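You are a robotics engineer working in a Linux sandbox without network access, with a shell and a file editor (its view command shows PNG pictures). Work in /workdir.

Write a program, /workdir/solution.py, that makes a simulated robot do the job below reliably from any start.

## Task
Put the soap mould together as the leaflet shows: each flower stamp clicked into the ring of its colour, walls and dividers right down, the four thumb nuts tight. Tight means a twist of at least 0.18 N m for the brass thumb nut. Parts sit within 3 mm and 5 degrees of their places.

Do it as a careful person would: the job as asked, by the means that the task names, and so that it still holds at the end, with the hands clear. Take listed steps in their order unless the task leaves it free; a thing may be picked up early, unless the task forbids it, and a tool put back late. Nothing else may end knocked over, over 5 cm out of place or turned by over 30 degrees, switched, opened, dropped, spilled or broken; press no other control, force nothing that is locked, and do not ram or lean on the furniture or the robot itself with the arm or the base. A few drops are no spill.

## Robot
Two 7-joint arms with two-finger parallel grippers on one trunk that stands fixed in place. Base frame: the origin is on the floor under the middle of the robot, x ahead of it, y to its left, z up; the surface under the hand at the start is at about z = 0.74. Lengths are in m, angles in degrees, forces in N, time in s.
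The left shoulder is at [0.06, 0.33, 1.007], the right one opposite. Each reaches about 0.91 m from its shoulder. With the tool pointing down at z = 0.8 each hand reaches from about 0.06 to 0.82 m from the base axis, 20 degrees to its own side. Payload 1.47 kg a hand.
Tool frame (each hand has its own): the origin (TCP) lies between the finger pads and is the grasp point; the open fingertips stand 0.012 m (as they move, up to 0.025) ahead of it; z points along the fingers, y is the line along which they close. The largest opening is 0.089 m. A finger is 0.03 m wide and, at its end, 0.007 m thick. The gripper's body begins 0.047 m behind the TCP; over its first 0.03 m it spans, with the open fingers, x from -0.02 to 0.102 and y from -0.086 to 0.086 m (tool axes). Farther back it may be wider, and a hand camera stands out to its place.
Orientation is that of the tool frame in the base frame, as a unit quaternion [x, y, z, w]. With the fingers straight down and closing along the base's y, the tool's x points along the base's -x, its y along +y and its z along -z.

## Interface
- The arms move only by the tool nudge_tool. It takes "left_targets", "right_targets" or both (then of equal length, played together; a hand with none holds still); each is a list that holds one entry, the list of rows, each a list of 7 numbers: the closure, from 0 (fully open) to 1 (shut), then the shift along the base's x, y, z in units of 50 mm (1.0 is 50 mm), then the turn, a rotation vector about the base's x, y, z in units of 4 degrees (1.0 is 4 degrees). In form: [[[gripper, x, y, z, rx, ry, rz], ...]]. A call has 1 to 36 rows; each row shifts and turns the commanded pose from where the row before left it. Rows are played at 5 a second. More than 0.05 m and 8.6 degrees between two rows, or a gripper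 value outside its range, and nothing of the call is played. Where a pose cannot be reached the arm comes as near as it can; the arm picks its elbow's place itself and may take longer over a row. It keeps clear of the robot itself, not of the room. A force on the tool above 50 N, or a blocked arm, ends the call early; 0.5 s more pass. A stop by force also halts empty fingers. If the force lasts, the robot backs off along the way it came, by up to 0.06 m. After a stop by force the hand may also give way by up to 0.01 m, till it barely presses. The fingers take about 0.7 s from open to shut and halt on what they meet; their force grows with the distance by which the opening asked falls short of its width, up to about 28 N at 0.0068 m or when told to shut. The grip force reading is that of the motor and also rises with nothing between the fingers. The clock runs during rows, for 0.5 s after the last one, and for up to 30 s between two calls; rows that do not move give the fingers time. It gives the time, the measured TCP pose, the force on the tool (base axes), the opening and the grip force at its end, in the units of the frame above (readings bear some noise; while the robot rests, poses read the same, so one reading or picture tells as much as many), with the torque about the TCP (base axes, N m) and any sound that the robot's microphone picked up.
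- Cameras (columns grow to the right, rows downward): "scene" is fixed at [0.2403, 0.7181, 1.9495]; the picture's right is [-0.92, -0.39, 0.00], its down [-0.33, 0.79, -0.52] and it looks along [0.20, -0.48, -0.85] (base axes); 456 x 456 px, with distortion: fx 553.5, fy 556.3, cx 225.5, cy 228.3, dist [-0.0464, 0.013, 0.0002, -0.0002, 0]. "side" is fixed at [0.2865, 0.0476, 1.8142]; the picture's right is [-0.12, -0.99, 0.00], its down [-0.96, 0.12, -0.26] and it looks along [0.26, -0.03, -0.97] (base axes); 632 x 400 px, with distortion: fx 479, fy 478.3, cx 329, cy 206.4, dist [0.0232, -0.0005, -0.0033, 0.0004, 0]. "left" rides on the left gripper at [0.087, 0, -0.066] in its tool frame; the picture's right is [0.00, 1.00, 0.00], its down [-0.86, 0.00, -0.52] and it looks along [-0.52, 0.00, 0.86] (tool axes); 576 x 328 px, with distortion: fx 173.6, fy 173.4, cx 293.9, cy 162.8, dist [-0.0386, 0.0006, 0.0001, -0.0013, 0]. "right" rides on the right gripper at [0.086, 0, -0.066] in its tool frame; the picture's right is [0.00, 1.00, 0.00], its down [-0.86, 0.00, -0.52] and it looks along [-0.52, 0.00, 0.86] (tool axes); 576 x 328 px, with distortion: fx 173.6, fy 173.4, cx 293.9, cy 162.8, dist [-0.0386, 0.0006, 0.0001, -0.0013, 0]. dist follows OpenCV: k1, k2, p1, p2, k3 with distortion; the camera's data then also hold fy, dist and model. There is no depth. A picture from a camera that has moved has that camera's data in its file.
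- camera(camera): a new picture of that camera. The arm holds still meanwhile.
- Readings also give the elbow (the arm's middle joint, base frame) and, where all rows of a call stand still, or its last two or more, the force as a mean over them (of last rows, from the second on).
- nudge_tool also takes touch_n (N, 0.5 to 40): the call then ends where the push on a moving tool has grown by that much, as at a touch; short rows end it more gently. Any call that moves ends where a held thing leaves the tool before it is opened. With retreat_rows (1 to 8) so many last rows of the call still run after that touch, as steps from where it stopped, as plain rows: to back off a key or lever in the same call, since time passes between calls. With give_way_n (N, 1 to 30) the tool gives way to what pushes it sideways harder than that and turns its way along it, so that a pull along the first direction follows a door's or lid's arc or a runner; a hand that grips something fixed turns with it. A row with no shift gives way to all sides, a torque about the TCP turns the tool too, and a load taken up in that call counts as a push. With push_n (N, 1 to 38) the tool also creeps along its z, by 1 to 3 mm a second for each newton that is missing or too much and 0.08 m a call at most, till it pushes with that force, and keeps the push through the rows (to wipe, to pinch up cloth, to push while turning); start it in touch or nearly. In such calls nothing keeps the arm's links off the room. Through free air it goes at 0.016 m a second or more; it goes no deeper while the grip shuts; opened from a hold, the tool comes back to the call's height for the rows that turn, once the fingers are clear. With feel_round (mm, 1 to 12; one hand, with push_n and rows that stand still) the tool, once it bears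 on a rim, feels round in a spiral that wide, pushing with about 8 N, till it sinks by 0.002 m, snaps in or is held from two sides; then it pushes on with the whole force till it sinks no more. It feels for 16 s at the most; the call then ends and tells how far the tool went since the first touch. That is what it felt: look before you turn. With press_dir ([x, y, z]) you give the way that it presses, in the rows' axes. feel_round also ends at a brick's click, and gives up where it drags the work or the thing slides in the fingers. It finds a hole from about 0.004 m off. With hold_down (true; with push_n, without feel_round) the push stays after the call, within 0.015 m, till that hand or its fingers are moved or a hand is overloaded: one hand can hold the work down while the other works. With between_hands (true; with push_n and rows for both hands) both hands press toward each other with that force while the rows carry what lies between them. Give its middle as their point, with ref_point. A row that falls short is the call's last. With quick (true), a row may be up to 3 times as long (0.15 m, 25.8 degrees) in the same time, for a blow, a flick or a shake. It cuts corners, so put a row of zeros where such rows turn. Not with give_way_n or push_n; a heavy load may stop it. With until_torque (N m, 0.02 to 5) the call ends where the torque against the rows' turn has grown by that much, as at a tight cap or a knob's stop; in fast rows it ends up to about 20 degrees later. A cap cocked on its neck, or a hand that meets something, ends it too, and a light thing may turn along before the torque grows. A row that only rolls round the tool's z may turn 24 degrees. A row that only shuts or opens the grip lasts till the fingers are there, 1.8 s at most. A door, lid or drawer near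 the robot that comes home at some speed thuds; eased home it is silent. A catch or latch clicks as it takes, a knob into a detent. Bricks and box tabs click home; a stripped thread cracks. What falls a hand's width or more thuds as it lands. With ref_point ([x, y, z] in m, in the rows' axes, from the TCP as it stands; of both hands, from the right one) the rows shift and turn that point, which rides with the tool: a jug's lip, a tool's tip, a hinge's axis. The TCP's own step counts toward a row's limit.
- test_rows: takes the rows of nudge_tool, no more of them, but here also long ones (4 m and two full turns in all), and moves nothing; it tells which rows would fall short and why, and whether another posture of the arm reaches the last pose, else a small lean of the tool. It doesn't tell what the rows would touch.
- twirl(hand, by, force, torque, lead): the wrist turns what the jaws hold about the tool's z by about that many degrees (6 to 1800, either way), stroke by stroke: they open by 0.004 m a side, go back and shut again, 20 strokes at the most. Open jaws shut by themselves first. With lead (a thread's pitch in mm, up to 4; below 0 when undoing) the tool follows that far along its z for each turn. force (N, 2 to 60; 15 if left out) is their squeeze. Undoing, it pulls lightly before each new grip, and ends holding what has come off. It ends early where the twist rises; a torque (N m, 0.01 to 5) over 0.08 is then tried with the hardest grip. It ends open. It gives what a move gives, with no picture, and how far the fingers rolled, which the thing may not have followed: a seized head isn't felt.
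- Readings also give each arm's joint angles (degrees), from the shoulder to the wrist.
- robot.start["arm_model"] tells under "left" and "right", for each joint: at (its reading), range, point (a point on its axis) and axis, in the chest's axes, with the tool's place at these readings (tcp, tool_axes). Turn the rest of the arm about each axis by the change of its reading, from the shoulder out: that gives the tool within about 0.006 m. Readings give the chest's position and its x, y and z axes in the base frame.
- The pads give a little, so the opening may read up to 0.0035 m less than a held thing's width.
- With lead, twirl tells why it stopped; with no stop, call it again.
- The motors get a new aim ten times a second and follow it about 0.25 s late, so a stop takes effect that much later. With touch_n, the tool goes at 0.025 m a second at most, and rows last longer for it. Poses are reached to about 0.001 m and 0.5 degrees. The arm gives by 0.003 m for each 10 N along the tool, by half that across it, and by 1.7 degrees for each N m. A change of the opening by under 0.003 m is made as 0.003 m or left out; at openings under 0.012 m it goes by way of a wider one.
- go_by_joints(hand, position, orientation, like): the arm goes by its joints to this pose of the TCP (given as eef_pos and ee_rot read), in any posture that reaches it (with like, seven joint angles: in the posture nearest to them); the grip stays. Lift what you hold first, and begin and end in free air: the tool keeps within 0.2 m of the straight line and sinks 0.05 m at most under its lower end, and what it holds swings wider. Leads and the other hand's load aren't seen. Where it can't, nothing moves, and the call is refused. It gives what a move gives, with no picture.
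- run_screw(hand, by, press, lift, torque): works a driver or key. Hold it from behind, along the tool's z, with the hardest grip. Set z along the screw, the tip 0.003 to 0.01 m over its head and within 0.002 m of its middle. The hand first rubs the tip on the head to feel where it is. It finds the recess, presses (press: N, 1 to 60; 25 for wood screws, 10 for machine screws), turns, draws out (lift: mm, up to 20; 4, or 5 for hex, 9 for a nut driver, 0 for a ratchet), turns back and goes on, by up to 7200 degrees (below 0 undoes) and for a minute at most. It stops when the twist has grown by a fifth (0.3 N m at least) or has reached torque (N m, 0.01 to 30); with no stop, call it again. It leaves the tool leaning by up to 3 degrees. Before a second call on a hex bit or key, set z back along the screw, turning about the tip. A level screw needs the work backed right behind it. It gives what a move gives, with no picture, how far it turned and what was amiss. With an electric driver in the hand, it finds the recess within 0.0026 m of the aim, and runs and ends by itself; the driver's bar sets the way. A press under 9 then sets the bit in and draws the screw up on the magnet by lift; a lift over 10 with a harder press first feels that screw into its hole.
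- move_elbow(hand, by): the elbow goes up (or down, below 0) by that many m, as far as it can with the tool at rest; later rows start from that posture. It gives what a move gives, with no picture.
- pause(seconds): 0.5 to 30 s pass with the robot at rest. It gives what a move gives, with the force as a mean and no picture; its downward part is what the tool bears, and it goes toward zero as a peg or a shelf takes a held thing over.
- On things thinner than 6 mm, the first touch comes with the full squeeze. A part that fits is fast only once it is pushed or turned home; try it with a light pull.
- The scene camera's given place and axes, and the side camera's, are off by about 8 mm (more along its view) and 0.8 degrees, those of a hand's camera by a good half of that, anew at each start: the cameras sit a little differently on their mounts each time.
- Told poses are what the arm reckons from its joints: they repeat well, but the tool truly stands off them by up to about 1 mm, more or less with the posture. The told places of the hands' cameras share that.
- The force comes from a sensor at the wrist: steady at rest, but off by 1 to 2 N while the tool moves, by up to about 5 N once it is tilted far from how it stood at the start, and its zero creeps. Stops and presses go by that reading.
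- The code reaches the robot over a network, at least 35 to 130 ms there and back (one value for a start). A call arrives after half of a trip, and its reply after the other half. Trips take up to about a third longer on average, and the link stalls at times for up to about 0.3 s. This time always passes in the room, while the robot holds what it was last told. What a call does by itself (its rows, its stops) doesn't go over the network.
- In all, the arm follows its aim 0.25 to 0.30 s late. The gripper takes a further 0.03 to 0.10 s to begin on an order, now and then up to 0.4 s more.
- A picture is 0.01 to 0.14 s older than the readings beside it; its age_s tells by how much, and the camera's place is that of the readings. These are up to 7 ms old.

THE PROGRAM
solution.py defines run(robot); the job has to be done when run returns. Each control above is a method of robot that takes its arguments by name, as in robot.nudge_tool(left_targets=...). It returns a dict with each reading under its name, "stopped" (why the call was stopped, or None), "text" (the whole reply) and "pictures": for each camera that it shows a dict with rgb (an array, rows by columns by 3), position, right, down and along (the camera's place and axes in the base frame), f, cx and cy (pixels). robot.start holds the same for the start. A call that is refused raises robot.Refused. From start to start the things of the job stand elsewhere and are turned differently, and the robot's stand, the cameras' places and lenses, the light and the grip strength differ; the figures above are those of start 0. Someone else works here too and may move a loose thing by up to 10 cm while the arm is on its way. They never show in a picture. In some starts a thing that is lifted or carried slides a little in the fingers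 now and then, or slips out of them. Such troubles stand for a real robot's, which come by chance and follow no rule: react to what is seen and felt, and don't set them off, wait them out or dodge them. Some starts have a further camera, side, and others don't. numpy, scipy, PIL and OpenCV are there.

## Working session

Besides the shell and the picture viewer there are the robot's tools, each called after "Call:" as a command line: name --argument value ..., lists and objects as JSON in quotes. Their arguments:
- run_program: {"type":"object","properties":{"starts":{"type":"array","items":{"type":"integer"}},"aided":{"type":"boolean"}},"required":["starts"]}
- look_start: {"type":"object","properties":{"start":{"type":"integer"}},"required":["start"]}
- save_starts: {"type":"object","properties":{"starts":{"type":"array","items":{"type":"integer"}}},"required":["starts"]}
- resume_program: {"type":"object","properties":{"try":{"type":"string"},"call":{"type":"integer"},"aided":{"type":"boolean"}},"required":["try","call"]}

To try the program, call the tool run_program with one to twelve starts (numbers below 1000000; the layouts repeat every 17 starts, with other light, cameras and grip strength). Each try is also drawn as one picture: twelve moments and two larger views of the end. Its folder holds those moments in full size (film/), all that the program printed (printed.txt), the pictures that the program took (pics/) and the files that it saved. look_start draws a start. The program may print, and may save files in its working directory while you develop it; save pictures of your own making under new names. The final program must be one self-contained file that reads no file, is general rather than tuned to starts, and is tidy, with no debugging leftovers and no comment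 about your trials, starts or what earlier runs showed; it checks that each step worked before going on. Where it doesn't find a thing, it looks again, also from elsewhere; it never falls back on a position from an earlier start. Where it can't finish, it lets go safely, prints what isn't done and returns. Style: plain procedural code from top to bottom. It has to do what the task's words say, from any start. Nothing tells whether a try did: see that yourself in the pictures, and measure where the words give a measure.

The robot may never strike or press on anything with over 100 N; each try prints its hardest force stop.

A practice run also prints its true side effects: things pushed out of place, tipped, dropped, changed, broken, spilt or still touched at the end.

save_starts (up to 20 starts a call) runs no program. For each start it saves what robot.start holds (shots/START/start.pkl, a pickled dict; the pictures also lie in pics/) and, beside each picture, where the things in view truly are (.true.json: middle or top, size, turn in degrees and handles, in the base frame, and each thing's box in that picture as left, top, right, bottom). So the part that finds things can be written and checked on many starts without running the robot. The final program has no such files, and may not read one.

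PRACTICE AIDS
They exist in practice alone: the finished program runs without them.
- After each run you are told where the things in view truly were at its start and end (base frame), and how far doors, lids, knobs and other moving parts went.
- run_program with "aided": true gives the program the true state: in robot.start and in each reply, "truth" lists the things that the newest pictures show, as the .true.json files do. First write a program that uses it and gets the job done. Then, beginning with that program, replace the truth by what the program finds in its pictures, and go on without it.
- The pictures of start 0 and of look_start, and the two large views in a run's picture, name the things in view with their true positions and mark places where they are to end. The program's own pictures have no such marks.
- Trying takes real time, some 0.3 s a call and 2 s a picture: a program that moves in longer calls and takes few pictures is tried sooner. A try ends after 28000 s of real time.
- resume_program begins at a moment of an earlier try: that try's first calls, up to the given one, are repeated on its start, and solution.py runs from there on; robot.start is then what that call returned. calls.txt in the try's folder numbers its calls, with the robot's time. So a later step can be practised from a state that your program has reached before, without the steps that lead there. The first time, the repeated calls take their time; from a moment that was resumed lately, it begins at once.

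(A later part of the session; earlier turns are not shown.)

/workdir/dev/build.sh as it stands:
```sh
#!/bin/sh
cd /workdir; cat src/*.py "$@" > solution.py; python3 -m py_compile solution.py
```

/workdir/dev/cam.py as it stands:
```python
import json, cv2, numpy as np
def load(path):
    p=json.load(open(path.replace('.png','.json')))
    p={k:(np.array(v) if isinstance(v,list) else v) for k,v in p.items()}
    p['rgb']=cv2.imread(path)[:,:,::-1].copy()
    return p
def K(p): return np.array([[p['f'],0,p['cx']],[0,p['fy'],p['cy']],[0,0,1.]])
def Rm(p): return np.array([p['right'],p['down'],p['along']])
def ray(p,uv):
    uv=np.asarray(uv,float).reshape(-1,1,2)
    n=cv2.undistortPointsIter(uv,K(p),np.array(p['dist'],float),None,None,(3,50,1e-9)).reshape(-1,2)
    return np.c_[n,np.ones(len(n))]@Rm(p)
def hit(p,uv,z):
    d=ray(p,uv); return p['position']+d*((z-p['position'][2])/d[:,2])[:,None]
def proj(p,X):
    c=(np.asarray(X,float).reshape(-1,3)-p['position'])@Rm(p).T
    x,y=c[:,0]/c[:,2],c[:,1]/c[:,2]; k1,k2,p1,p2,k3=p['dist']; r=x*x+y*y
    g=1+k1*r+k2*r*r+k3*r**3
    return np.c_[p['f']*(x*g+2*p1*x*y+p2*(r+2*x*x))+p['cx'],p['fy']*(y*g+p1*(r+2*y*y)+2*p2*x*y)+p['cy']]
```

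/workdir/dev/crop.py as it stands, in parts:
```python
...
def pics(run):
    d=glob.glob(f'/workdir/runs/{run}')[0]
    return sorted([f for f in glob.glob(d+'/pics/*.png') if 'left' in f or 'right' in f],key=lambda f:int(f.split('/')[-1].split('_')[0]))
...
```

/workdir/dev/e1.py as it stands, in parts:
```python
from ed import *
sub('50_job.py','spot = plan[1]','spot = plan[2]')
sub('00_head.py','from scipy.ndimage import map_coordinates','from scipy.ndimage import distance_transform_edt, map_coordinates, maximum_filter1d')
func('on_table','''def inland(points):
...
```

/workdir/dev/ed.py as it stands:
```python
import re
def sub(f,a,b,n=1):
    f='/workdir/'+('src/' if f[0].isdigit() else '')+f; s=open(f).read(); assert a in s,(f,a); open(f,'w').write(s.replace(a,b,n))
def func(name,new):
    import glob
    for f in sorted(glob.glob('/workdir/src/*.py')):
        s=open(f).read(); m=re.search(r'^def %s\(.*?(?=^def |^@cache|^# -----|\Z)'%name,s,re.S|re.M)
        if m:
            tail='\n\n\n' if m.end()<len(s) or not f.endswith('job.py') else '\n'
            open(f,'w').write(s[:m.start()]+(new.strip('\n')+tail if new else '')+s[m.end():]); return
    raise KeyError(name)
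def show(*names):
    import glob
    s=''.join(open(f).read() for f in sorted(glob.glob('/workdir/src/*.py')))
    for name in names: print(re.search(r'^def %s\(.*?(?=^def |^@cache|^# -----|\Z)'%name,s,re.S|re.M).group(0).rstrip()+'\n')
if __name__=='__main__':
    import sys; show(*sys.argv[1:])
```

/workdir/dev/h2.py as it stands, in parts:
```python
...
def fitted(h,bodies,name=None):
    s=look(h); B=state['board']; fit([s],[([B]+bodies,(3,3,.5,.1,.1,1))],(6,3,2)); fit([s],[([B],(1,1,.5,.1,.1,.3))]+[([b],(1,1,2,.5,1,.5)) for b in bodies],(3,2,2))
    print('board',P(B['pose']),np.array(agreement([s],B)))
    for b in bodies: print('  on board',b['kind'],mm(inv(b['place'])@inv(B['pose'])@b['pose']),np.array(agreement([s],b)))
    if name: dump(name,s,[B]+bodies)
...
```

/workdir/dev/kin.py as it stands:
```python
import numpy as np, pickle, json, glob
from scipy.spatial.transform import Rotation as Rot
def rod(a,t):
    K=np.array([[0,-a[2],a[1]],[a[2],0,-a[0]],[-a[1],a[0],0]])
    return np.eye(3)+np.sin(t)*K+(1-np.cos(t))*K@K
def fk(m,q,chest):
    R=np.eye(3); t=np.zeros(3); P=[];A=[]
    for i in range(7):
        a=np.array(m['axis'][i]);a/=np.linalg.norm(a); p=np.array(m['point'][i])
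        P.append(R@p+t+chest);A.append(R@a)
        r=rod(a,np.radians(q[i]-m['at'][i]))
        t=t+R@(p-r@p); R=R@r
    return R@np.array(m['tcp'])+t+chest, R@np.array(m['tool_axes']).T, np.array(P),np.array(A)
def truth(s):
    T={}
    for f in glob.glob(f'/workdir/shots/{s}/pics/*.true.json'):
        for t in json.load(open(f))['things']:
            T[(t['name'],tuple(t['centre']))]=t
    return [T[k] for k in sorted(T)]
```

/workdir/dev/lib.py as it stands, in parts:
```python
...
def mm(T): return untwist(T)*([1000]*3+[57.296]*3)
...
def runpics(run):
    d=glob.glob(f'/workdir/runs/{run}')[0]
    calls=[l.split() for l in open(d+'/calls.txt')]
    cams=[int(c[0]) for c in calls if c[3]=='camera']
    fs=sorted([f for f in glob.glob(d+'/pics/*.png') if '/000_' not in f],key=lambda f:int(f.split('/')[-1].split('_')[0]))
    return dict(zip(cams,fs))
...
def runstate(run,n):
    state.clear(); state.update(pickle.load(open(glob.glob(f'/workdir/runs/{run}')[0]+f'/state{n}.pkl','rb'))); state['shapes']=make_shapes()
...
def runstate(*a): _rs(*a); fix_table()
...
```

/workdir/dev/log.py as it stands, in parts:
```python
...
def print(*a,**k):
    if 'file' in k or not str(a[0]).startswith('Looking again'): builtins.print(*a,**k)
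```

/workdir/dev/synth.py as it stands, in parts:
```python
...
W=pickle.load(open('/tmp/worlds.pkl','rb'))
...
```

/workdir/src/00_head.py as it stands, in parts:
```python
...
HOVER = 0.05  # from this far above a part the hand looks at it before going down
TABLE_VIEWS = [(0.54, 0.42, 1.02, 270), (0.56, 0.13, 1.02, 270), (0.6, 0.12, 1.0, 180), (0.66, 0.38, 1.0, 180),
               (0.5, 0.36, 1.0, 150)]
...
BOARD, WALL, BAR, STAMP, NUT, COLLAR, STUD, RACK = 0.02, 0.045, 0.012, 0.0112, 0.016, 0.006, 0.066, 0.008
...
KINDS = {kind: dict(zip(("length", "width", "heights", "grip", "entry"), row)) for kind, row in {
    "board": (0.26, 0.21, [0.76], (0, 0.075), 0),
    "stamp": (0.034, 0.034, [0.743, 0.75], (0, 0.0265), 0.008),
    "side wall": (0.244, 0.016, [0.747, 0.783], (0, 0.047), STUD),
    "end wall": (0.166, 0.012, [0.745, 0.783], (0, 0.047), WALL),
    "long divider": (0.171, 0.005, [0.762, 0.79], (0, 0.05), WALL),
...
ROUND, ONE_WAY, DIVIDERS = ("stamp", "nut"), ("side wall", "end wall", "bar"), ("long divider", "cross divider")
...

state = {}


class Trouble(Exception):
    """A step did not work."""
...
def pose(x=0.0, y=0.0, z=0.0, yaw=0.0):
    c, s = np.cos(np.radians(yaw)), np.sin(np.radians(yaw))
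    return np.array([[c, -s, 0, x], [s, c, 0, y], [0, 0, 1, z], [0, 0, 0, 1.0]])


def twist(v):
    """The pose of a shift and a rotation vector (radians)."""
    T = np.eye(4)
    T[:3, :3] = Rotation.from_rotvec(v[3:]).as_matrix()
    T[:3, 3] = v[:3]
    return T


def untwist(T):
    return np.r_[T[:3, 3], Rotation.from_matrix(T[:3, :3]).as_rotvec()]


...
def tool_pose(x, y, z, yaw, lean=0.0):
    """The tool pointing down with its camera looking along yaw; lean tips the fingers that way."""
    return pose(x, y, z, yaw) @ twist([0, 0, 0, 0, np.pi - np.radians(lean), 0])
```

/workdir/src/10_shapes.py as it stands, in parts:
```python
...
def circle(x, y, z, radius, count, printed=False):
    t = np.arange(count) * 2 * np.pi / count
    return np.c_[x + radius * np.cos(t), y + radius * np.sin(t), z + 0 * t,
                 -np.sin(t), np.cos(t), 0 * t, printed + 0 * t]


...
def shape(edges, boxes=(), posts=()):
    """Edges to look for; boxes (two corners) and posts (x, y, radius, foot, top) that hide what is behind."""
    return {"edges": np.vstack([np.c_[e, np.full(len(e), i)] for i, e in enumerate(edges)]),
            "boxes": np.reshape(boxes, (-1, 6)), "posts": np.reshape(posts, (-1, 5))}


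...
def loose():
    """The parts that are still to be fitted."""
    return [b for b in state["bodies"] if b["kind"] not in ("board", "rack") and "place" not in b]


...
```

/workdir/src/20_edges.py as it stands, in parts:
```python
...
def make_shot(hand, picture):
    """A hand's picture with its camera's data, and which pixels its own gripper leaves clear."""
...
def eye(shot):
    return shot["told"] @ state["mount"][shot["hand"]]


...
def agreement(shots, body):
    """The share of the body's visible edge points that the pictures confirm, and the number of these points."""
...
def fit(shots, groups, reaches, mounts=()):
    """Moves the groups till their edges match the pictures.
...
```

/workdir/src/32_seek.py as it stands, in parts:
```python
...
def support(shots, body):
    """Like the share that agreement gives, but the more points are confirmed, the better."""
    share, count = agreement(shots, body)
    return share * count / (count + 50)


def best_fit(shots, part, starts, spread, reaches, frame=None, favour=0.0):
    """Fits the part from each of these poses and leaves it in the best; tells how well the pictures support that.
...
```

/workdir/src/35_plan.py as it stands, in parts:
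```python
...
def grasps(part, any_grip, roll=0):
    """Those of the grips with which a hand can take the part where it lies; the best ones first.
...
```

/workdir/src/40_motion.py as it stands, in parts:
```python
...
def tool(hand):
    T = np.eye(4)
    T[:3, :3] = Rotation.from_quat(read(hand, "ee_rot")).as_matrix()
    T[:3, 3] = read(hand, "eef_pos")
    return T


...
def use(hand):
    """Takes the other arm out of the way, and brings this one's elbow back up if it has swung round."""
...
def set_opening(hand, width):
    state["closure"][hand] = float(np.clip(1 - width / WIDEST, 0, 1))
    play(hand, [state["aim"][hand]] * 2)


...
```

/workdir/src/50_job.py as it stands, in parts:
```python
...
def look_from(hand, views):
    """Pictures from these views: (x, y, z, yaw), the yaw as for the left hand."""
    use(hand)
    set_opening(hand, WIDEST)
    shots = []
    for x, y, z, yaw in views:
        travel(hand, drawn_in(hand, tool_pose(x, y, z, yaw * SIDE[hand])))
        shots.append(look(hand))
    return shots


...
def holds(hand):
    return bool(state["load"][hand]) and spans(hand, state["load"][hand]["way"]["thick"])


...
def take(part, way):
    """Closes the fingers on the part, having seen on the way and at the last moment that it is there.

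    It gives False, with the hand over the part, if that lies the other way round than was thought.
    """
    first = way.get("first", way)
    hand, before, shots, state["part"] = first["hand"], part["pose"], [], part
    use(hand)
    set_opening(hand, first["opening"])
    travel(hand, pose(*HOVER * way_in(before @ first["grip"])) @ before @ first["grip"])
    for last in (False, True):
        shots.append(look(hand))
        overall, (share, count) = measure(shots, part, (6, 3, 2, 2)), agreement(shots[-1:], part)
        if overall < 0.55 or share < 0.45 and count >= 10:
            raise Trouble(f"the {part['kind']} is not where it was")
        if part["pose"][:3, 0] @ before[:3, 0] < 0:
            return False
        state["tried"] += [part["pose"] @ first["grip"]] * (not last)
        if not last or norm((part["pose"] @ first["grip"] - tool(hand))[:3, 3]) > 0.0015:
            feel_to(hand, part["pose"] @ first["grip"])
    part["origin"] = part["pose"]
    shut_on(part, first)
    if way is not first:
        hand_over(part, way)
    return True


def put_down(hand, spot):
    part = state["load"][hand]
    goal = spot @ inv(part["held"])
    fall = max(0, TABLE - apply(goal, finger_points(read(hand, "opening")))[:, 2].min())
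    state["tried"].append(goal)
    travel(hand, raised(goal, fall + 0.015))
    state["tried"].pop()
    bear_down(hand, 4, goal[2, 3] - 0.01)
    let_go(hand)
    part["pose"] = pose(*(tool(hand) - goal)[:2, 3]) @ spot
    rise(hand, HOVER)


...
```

View /workdir/dev/v.png

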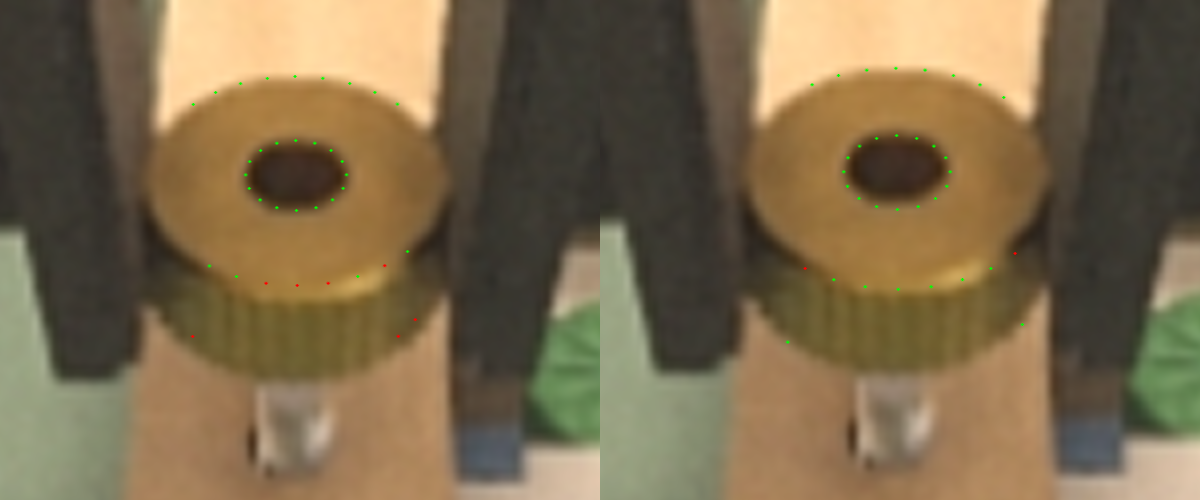

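```bash
cd /workdir/dev; cat > t_nutmodel.py <<'E'
from lib import *
import re,os,copy
def told_of(p):
    T=np.eye(4); T[:3,:3]=Rotation.from_matrix(np.array([p[k] for k in('right','down','along')]).T).as_matrix(); T[:3,3]=p['position']; return T
C={}
for f in glob.glob('/workdir/runs/029_start197/[lrt][or][aou]*.pkl'):
    for h,p,o,T in pickle.load(open(f,'rb'))['pics']: C.setdefault(h,[]).append(untwist(inv(T)@told_of(p)))
C={h:twist(np.median(v,0)) for h,v in C.items()}
KIND=sys.argv[1]; cases=[]
for d in sorted(glob.glob('/workdir/runs/02[89]*')+glob.glob('/workdir/runs/030*')):
    run=d.split('/')[-1]; pics=runpics(run); k=None
    for l in open(d+'/log.txt'):
        m=re.match(r'#(\d+) t\d+ == (FIT|SHIFT) (\w+)',l)
        if m: k=m.group(3)==KIND and m.group(2)=='FIT' and int(m.group(1))
        m=re.match(r'#(\d+) t\d+ +load \[([^\]]*)\]',l)
        if m and k:
            runstate(run,k); f=pics[int(m.group(1))]; h='left' if 'left' in f.split('/')[-1] else 'right'; p=load(f); T=told_of(p)@inv(C[h])
            state['reading']={h+'_opening':.0235 if KIND=='nut' else .032,h+'_eef_pos':T[:3,3],h+'_ee_rot':Rotation.from_matrix(T[:3,:3]).as_quat()}
            cases.append(([make_shot(h,p)],T,dict(state['mount']))); k=None
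def nut(d,r,hole,dl=0):
    return shape([circle(0, 0, z, r, 32) for z in (COLLAR+dl, NUT-d)] + [circle(0, 0, 0, 0.009, 24)]
                     + [circle(0, 0, z, hole, 16) for z in (0, NUT)],
                     posts=[(0, 0, r, COLLAR+dl, NUT-d), (0, 0, 0.009, 0, COLLAR)])
def stamp(d,r):
    return shape([circle(0, 0, z, r, 40) for z in (0, STAMP-d)] + [circle(0, 0, 0, 0.005, 16)],posts=[(0, 0, r, 0, STAMP-d)])
held=inv(tool_pose(0,0,KINDS[KIND]['grip'][1],0))
for v in eval(sys.argv[2]):
    state['shapes'][KIND]=globals()[KIND](*np.array(v)/1000); R=[]
    for s,T,state['mount'] in cases:
        part=dict(kind=KIND); state['bodies']=[part]; row=[]
        for x,sx in ((0,2),(0,.5),(.006,.5),(-.006,.5)):
            part['pose']=T@pose(x)@held
            for _ in range(1+(x==0)): fit(s,[([part],T,(sx,2,2,.3,.3,.01))],(6,3,2,2))
            row+=(list(mm(inv(T)@part['pose']@inv(held))[[0,2]])+[agreement(s,part)[0]])*(x==0)+[support(s,part)]*(sx<1)
        R.append(row)
    R=np.array(R); print(v,R[:,:6].mean(0),R[:,:6].std(0),'lead of +6: %.3f max %.3f'%((R[:,7]-R[:,6]).mean(),(R[:,7]-R[:,6]).max()),'-6: %.3f max %.3f'%((R[:,8]-R[:,6]).mean(),(R[:,8]-R[:,6]).max()),flush=True)
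E
export OMP_NUM_THREADS=1; python3 t_nutmodel.py nut "[(0,12.5,4.2),(.5,12.5,4.2),(.8,12.5,4.2),(1.1,12.5,4.2),(.5,12.8,4.2),(.8,12.8,4.2),(.8,13,4.2),(.8,12.7,4.0),(.8,12.7,4.2,.8)]" > o1.txt &  python3 t_nutmodel.py stamp "[(0,17),(.5,17),(0,17.1)]" > o2.txt; wait; cat o1.txt o2.txt
```

```text
(0, 12.5, 4.2) [ 0.85 -1.    0.9   0.37 -0.55  0.9 ] [0.75 0.69 0.07 0.33 0.58 0.06] lead of +6: -0.186 max 0.084 -6: -0.174 max -0.005
(0.5, 12.5, 4.2) [ 2.19 -2.34  0.87  0.41 -0.8   0.87] [1.74 1.47 0.08 0.37 0.64 0.07] lead of +6: -0.187 max 0.077 -6: -0.164 max 0.016
(0.8, 12.5, 4.2) [ 2.76 -2.94  0.88  0.41 -0.85  0.79] [2.46 2.06 0.08 0.44 0.68 0.08] lead of +6: -0.162 max 0.074 -6: -0.149 max -0.016
(1.1, 12.5, 4.2) [ 2.56 -2.78  0.8   0.59 -0.94  0.63] [2.5  2.1  0.14 0.47 0.66 0.07] lead of +6: -0.092 max 0.140 -6: -0.092 max 0.057
(0.5, 12.8, 4.2) [ 2.08 -2.17  0.9   0.49 -0.76  0.81] [2.04 1.65 0.07 0.49 0.69 0.08] lead of +6: -0.147 max 0.094 -6: -0.138 max 0.071
(0.8, 12.8, 4.2) [ 2.9  -2.98  0.9   0.82 -1.08  0.81] [1.99 1.62 0.07 0.57 0.72 0.07] lead of +6: -0.150 max 0.093 -6: -0.151 max 0.056
(0.8, 13, 4.2) [ 2.78 -2.77  0.9   1.05 -1.17  0.84] [0.99 0.92 0.07 0.47 0.67 0.08] lead of +6: -0.151 max 0.082 -6: -0.157 max 0.081
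(0.8, 12.7, 4.0) [ 3.07 -3.29  0.87  0.33 -0.97  0.73] [2.7  2.22 0.1  0.58 0.74 0.07] lead of +6: -0.130 max 0.117 -6: -0.127 max 0.036
(0.8, 12.7, 4.2, 0.8) [ 2.62 -2.7   0.85  0.65 -0.96  0.81] [1.81 1.53 0.07 0.53 0.69 0.07] lead of +6: -0.165 max 0.083 -6: -0.156 max -0.007
(0, 17) [ 0.31 -0.61  0.85  0.26 -0.56  0.85] [0.58 0.66 0.09 0.49 0.63 0.09] lead of +6: -0.138 max -0.006 -6: -0.157 max -0.015
(0.5, 17) [ 1.03 -1.74  0.86  0.84 -1.53  0.86] [0.57 0.67 0.09 0.46 0.63 0.09] lead of +6: -0.133 max 0.005 -6: -0.141 max -0.018
(0, 17.1) [-0.09 -0.23  0.86 -0.08 -0.23  0.86] [0.59 0.67 0.09 0.49 0.63 0.09] lead of +6: -0.139 max -0.016 -6: -0.156 max -0.015
```

```bash
cd /workdir/dev; python3 - <<'E'
from ed import *
func('fit_load','''
def fit_load(shots, hand):
    """Fits the part in this hand, where it may have slid; gives how far off it may still be."""
    part = state["load"][hand]
    slides = [pose(x) for x in (0, -0.006, 0.006, -0.012, 0.012)] + [pose(z=0.006)]
    spread, favour = (0.5, 2, 2, 0.3, 0.3, 0.01), 0.1
    if part["kind"] not in ROUND:
        slides += [twist([0, 0, 0, 0, tilt, 0]) for tilt in (-0.09, 0.09)]
        spread, favour = (2, 0.5, 2, 0.2, 1.5, 0.5), 0.03
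    starts = [tool(hand) @ slide @ part["held"] for slide in slides]
    best_fit(shots, part, starts, spread, (6, 3, 2, 2), tool(hand), favour)
    if not holds(hand) or agreement(shots, part)[0] < 0.5:
        raise Trouble(f"the {part['kind']} has slipped in the fingers")
    return spread
''')
E
cd ..; grep -B8 -A6 "cross divider is not where" runs/030_start209/log.txt runs/029_start183/log.txt | cut -c1-220;  grep -B8 -A6 "did not follow" runs/030_start209/log.txt | cut -c1-250; grep -h POSTURE runs/029*/log.txt runs/030*/log.txt | wc -l
```

```text
runs/030_start209/log.txt-#675 t1090    measure long divider [-0.   0.   0.4  0. ] 0.91/215
runs/030_start209/log.txt-#681 t1103    mould [1.1 1.9 0.  0. ] 0.81
runs/030_start209/log.txt-#681 t1103    load [-1.6  0.9 -0.6 -0.   0.  -0.3] 0.70/156
runs/030_start209/log.txt-#681 t1103    mould [-0.  0.  0. -0.] 0.81 | long divider [ 1.1 -0.2 -0.2 -0.   0.2 -0.2] 0.73/154
runs/030_start209/log.txt-#702 t1123    bear 10 floor804.7 end (580.9 51.8 809.9 y89.6) side1.9 n17 825.6:0 821.1:0 816.7:-0 813.0:0 809.7:1 809.9:6 809.9:7 809.9:10 809.9:1
runs/030_start209/log.txt-#706 t1126    mould [-0.2 -0.1 -0.2 -0. ] 0.78 | long divider [-1.3 -1.1 -0.3  0.   0.2 -0.1] 0.89/196
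runs/030_start209/log.txt-#706 t1126 == FIT cross divider yel @[655 462 770] [117   0   0] -> (579.6 27.9 760.0 y179.7) left c3.0 g(-27.0 0.0 50.0 y-0.0) tilt0 o27
runs/030_start209/log.txt-#710 t1136    measure cross divider [ 0.3  4.1 -0.   2.3] 0.44/111
runs/030_start209/log.txt:#710 t1136 TROUBLE the cross divider is not where it was ['assemble', 'do_next', 'advance', 'fit_part', 'take']
runs/030_start209/log.txt-#713 t1147 == POSTURE right -128.5
runs/030_start209/log.txt-#723 t1173    mould [-0.   0.1 -0.1 -0. ] 0.82
runs/030_start209/log.txt-#736 t1202 == ROUND [651. 461.]
runs/030_start209/log.txt-#736 t1202    measure cross divider [-0.3 -0.2  0.4 -2.2] 0.64/587
runs/030_start209/log.txt-#736 t1202    seek True cross divider yel @[652 461 771] [-63   0   4] 0.88/584 cpu5
runs/030_start209/log.txt-#736 t1202 == FIT cross divider yel @[703 487 770] [117   0   0] -> (579.8 82.5 760.0 y179.7) left c3.4 g(-27.0 0.0 50.0 y-0.0) tilt0 o27
--
runs/029_start183/log.txt-#444 t652    mould [ 0.7 -0.4  0.2 -0. ] 0.87
runs/029_start183/log.txt-#444 t652    load [-1.6 -0.1 -0.4 -0.3 -0.2 -0.1] 0.81/164
runs/029_start183/log.txt-#444 t652    mould [-0.  0. -0.  0.] 0.87 | long divider [0.  0.2 0.1 0.2 0.  0. ] 0.83/164
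runs/029_start183/log.txt-#466 t672    bear 10 floor804.8 end (579.0 -25.1 810.3 y-175.3) side1.8 n18 820.0:-0 816.6:0 812.8:0 810.2:3 810.2:6 810.1:8 810.1:9 810.1:10 810.3:1
runs/029_start183/log.txt-#470 t675    mould [ 0.3 -0.   0.6  0. ] 0.87 | long divider [-1.2  0.1  0.1  0.  -0.   0.6] 0.94/221
runs/029_start183/log.txt-#470 t675 == FIT cross divider yel @[670 279 770] [127   0   0] -> (549.0 -26.9 761.0 y94.1) left c3.0 g(27.0 -0.0 50.0 y180.0) tilt0 o27
runs/029_start183/log.txt-#474 t687    measure cross divider [-1.2 -1.5  0.   2. ] 0.58/101
runs/029_start183/log.txt-#476 t690    measure cross divider [-0.1 -0.3  0.2 -0.8] 0.50/251
runs/029_start183/log.txt:#476 t690 TROUBLE the cross divider is not where it was ['assemble', 'step', 'advance', 'fit_part', 'take']
runs/029_start183/log.txt-#489 t721    mould [-0.1  0.  -0.3  0. ] 0.86
runs/029_start183/log.txt-#503 t755 == ROUND [672. 279.]
runs/029_start183/log.txt-#503 t755 == FIT cross divider yel @[673 281 770] [126   0   0] -> (547.9 -26.3 760.7 y94.1) left c3.1 g(-27.0 0.0 50.0 y-0.0) tilt0 o27
runs/029_start183/log.txt-#506 t763    measure cross divider [-0.8 -0.5  0.1 -0.1] 0.67/114
runs/029_start183/log.txt-#508 t766    measure cross divider [0.1 0.5 0.5 0.1] 0.66/277
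runs/029_start183/log.txt-#515 t780    mould [ 0.5 -1.2  0.1 -0. ] 0.82
#190 t359    measure nut [-1.1  0.2 -0.   0. ] 0.78/51
#192 t362    measure nut [ 0.1 -0.1  0.3 -0. ] 0.82/97
#206 t377    bear 4 floor759.0 end (480.6 259.5 769.4 y165.1) side2.5 n12 777.3:-0 776.0:0 774.2:-0 772.7:-0 770.8:-0 769.4:1 769.4:3 769.4:5 769.4:0
#209 t379    measure nut [-1.  -0.4  0.1 -0. ] 0.78/51
#209 t379 == BOARD (693.0 200.5 760.0 y88.8) -> (583.0 40.5 760.0 y88.8)
#212 t386    mould [-0.6 -0.7 -0.5  0. ] 0.90
#216 t395    mould [ 0.1 -0.3  0.5  0. ] 0.87
#228 t418    mould [ 7.  -0.7 -0.4  0.8] 0.51
#228 t418 TROUBLE the board did not follow the hands ['assemble', 'do_next', 'bring_board', 'shift_board']
#243 t456    mould [-0.  -0.   0.3  0. ] 0.88
#243 t456    mould [-0.  -0.  -0.1  0. ] 0.88
#243 t456    mould [-0.1 -1.3  0.6 -0.4] 0.25
#256 t480 == ROUND [480. 259.]
#256 t480 == FIT stamp pur @[440 198 746] [0 0 0] -> (619.7 55.0 759.9 y-30.3) left c0.0 g(0.0 0.0 26.5 y120.0) tilt0 o58
#259 t488    measure stamp [ 0.6  1.4  0.  -0. ] 0.93/41
6
```

```bash
cd /workdir/dev; python3 - <<'E'
from ed import *
sub('50_job.py','''    use(hand)
    set_opening(hand, first["opening"])
''','''    state["tried"].append(before @ first["grip"])
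    use(hand)
    set_opening(hand, first["opening"])
''')
sub('50_job.py','''            return False
        state["tried"] += [part["pose"] @ first["grip"]] * (not last)
''','''            state["tried"].pop()
            return False
''')
E
python3 ed.py take; cat > t.py <<'E'
from synth import *
# do dividers and tight parts stay graspable after one to four failed tries?
for s in range(17):
    runstate(*W[s]); row=[]
    for p in loose():
        state['tried']=[]; n=0
        for n in range(5):
            w=grasps(p,False) or (grasps(p,True) if p['kind'] not in DIVIDERS else [])
            if not w: row.append('%s:%d'%(p['kind'],n)); break
            state['tried'].append(p['pose']@w[0]['grip'])
    print(s,*row,flush=True)
E
OMP_NUM_THREADS=1 timeout 560 python3 t.py
```

```text
def take(part, way):
    """Closes the fingers on the part, having seen on the way and at the last moment that it is there.

    It gives False, with the hand over the part, if that lies the other way round than was thought.
    """
    first = way.get("first", way)
    hand, before, shots, state["part"] = first["hand"], part["pose"], [], part
    state["tried"].append(before @ first["grip"])
    use(hand)
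    set_opening(hand, first["opening"])
    travel(hand, pose(*HOVER * way_in(before @ first["grip"])) @ before @ first["grip"])
    for last in (False, True):
        shots.append(look(hand))
        overall, (share, count) = measure(shots, part, (6, 3, 2, 2)), agreement(shots[-1:], part)
        if overall < 0.55 or share < 0.45 and count >= 10:
            raise Trouble(f"the {part['kind']} is not where it was")
        if part["pose"][:3, 0] @ before[:3, 0] < 0:
            state["tried"].pop()
            return False
        if not last or norm((part["pose"] @ first["grip"] - tool(hand))[:3, 3]) > 0.0015:
            feel_to(hand, part["pose"] @ first["grip"])
    part["origin"] = part["pose"]
    shut_on(part, first)
    if way is not first:
        hand_over(part, way)
    return True

0
1
2
3
4
5
6
7
8
9
10
11
12
13
14
15
16
```

```bash
cd /workdir/dev; python3 - <<'E'
from ed import *
sub('00_head.py','state = {}\n','''# What is known of the room and the hands; run() fills it. A body is a dict with its kind, colour and pose;
# a part also has its pose in the tool's frame (held) once it is taken, and its place on the board once it is fitted.
state = {}
''')
sub('00_head.py','TABLE_VIEWS = ','''
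# Where the hands look from: at the table (x, y, z, yaw), over the board (z, yaw), and for lost parts (x, y).
TABLE_VIEWS = ''')
E
./build.sh; cd ..; rm -rf src_030; cp -r src src_030; wc solution.py; awk 'length>120' solution.py; grep -nE "pickle|open\(|print\(|note\(|truth" solution.py; grep -n "#" solution.py | grep -v -- "-----" | cut -c1-170; sed -n 1,66p solution.py; tail -62 solution.py
```

```text
 1828 11458 86872 solution.py
1803:            print(f"Looking again: {trouble}.")
1822:        print("The mould is assembled.")
1824:        print(f"Not finished: {trouble}. Still to be fitted: {unfitted()}.")
1828:        print(f"The hands are not back at rest: {trouble}.")
23:REACH, EASY_REACH = 0.645, 0.64  # from the shoulder to the wrist's middle: at the most, and for work
24:CLEAR_Z = 0.845  # above this, nothing on the table is in the way
25:TURN_X = 0.58  # up to here the hands can turn without nearing the leaflet
26:HOVER = 0.05  # from this far above a part the hand looks at it before going down
28:# Where the hands look from: at the table (x, y, z, yaw), over the board (z, yaw), and for lost parts (x, y).
34:# The kit: heights, and places in the frame of the board's top.
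39:NOTCHES = {"long divider": ((-0.0275, 0.0275), 1), "cross divider": ((0,), -1)}  # places; open upward (1) or downward
41:# Colours as red and blue against green (logarithms), less the table's.
46:# For each kind: its length and width on the table's map, the heights at which its colour shows,
47:# where the tool takes it (off its middle, above its foot), and from how far above its place it is guided.
62:# What is known of the room and the hands; run() fills it. A body is a dict with its kind, colour and pose;
63:# a part also has its pose in the tool's frame (held) once it is taken, and its place on the board once it is fitted.
130:# An edge point is a row: place (3), direction (3), look (0 a step, 1 a dark line, -1 a bright one), the edge's number.
410:    # A divider's narrow side is a bright line only while it faces up, and from afar.
432:    p = (np.maximum(profile, 0) / top) ** 2.1 * top / 1.45  # blur is symmetric only in linear light
851:    spare = min(np.degrees(np.arctan2(abs(y), -x)), abs(wrap(yaw_of(T) - bearing(hand, T))))  # of the last joint
873:    floors = {-0.007: 0, -0.001: 5} if size[2] < 0.005 else {0.0015: 0}  # the fingertips' lowest height, and its cost
875:    rim = [(0, 0, extent(part)[1, 2] - 0.002 * k) for k in range(6)]  # where the pads meet a round part
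1104:                if takers.isdisjoint(product([kind], able)):  # the part would have to be put down on its way
1302:        if push[2] > 3:  # under a load the arm would wander outward
1799:        except (Trouble, ValueError) as trouble:  # pictures that show too little can leave a fit without numbers
"""Assembles the soap mould: stamps, side walls, end walls, dividers, clamp bars, thumb nuts.

Things are found by their colour in the hands' pictures and then measured by fitting their edges.
Poses are 4 x 4 matrices in the base frame; lengths are in m and angles in degrees.
"""
from contextlib import suppress
from functools import cache
from itertools import islice, product

import cv2
import numpy as np
from numpy.linalg import inv, norm
from scipy.ndimage import distance_transform_edt, map_coordinates, maximum_filter1d
from scipy.optimize import linear_sum_assignment
from scipy.spatial import cKDTree
from scipy.spatial.transform import Rotation

TABLE = 0.74
SHOULDER = {"left": np.array([0.06, 0.33, 1.007]), "right": np.array([0.06, -0.33, 1.007])}
SIDE = {"left": 1, "right": -1}
OTHER = {"left": "right", "right": "left"}
WIDEST = 0.089
REACH, EASY_REACH = 0.645, 0.64  # from the shoulder to the wrist's middle: at the most, and for work
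CLEAR_Z = 0.845  # above this, nothing on the table is in the way
TURN_X = 0.58  # up to here the hands can turn without nearing the leaflet
HOVER = 0.05  # from this far above a part the hand looks at it before going down

# Where the hands look from: at the table (x, y, z, yaw), over the board (z, yaw), and for lost parts (x, y).
TABLE_VIEWS = [(0.54, 0.42, 1.02, 270), (0.56, 0.13, 1.02, 270), (0.6, 0.12, 1.0, 180), (0.66, 0.38, 1.0, 180),
               (0.5, 0.36, 1.0, 150)]
BOARD_VIEWS = [(0.9, 90), (0.93, 20), (0.93, 170), (0.9, 250)]
SEARCH_SPOTS = [(x, y) for x in (0.42, 0.68) for y in (-0.5, -0.25, 0, 0.25, 0.5)]

# The kit: heights, and places in the frame of the board's top.
BOARD, WALL, BAR, STAMP, NUT, COLLAR, STUD, RACK = 0.02, 0.045, 0.012, 0.0112, 0.016, 0.006, 0.066, 0.008
STUD_X, STUD_Y = 0.108, 0.0875
STUDS = [(x, y) for x in (-STUD_X, STUD_X) for y in (-STUD_Y, STUD_Y)]
RINGS = [(x, y) for x in (-0.055, 0, 0.055) for y in (-0.04, 0.04)]
NOTCHES = {"long divider": ((-0.0275, 0.0275), 1), "cross divider": ((0,), -1)}  # places; open upward (1) or downward

# Colours as red and blue against green (logarithms), less the table's.
TINTS = {"table": (0, 0), "white": (0.15, 0.07), "yellow": (0.3, -0.4), "brown": (0.41, -0.13), "pale": (0.26, -0.1),
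         "blue": (-0.08, 0.27), "orange": (0.48, -0.5), "purple": (0.41, 0.52), "green": (-0.24, -0.29)}
CELL, VOXEL, MAP_CORNER = 0.002, 0.004, (0.15, -0.8)

# For each kind: its length and width on the table's map, the heights at which its colour shows,
# where the tool takes it (off its middle, above its foot), and from how far above its place it is guided.
KINDS = {kind: dict(zip(("length", "width", "heights", "grip", "entry"), row)) for kind, row in {
    "board": (0.26, 0.21, [0.76], (0, 0.075), 0),
    "stamp": (0.034, 0.034, [0.743, 0.75], (0, 0.0265), 0.008),
    "side wall": (0.244, 0.016, [0.747, 0.783], (0, 0.047), STUD),
    "end wall": (0.166, 0.012, [0.745, 0.783], (0, 0.047), WALL),
    "long divider": (0.171, 0.005, [0.762, 0.79], (0, 0.05), WALL),
    "cross divider": (0.166, 0.005, [0.762, 0.79], (-0.027, 0.05), WALL),
    "bar": (0.205, 0.04, [0.75], (0, 0.026), STUD - WALL),
    "nut": (0.025, 0.025, [0.746, 0.754], (0, 0.029), STUD - WALL - BAR)}.items()}
ROUND, ONE_WAY, DIVIDERS = ("stamp", "nut"), ("side wall", "end wall", "bar"), ("long divider", "cross divider")
KIT = [("side wall", "white", 2), ("end wall", "blue", 2), ("bar", "pale", 2), ("cross divider", "yellow", 3),
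       ("stamp", "orange", 2), ("stamp", "purple", 2), ("stamp", "green", 2), ("nut", "yellow orange", 4)]
STEPS = ("stamp", "side wall", "end wall", "long divider", "cross divider", "bar", "nut")

# What is known of the room and the hands; run() fills it. A body is a dict with its kind, colour and pose;
# a part also has its pose in the tool's frame (held) once it is taken, and its place on the board once it is fitted.
state = {}


            play(hand, route(tool(hand), at_height(tool(hand), TABLE), 0.002), touch_n=4)
        if state["load"][hand]:
            part["pose"] = tool(hand) @ part["held"]
        if state["closure"][hand] == 1:
            let_go(hand)
        if tool(hand)[2, 3] < 0.93:
            with suppress(Trouble):
                rise(hand, 0.15)
        with suppress(Trouble):
            park(hand)
        set_posture(hand, rest_pose(hand))


def take_stock():
    """Finds everything at first; after a setback, the board and the part that was being handled."""
    if not state["bodies"]:
        return survey()
    find_board_again()
    if state["part"]:
        review(centre(state["part"]))


def assemble():
    for hand in SIDE:
        set_posture(hand, rest_pose(hand))
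    while True:
        try:
            take_stock()
            for _ in range(60):
                if not do_next():
                    return
            raise Trouble("the work does not get on")
        except (Trouble, ValueError) as trouble:  # pictures that show too little can leave a fit without numbers
            state["setbacks"] += 1
            if state["setbacks"] > 8:
                raise
            print(f"Looking again: {trouble}.")
        with suppress(Trouble):
            withdraw()


def unfitted():
    if not state["bodies"]:
        return "all parts"
    return ", ".join(f"{len(open_places(kind))} x {kind}" for kind in STEPS if open_places(kind))


def run(robot):
    state.update({"robot": robot, "reading": robot.start, "shapes": make_shapes(), "random": np.random.default_rng(0),
                  "bodies": [], "lost": [], "part": None, "tried": [], "busy": None, "snapped": False, "setbacks": 0,
                  "table tint": {}, "mount": dict.fromkeys(SIDE, np.eye(4)),
                  "closure": dict.fromkeys(SIDE, 0.0), "load": dict.fromkeys(SIDE)})
    state["aim"] = {hand: tool(hand) for hand in SIDE}
    try:
        assemble()
        print("The mould is assembled.")
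    except (Trouble, ValueError) as trouble:
        print(f"Not finished: {trouble}. Still to be fitted: {unfitted()}.")
    try:
        withdraw()
    except Trouble as trouble:
        print(f"The hands are not back at rest: {trouble}.")
```

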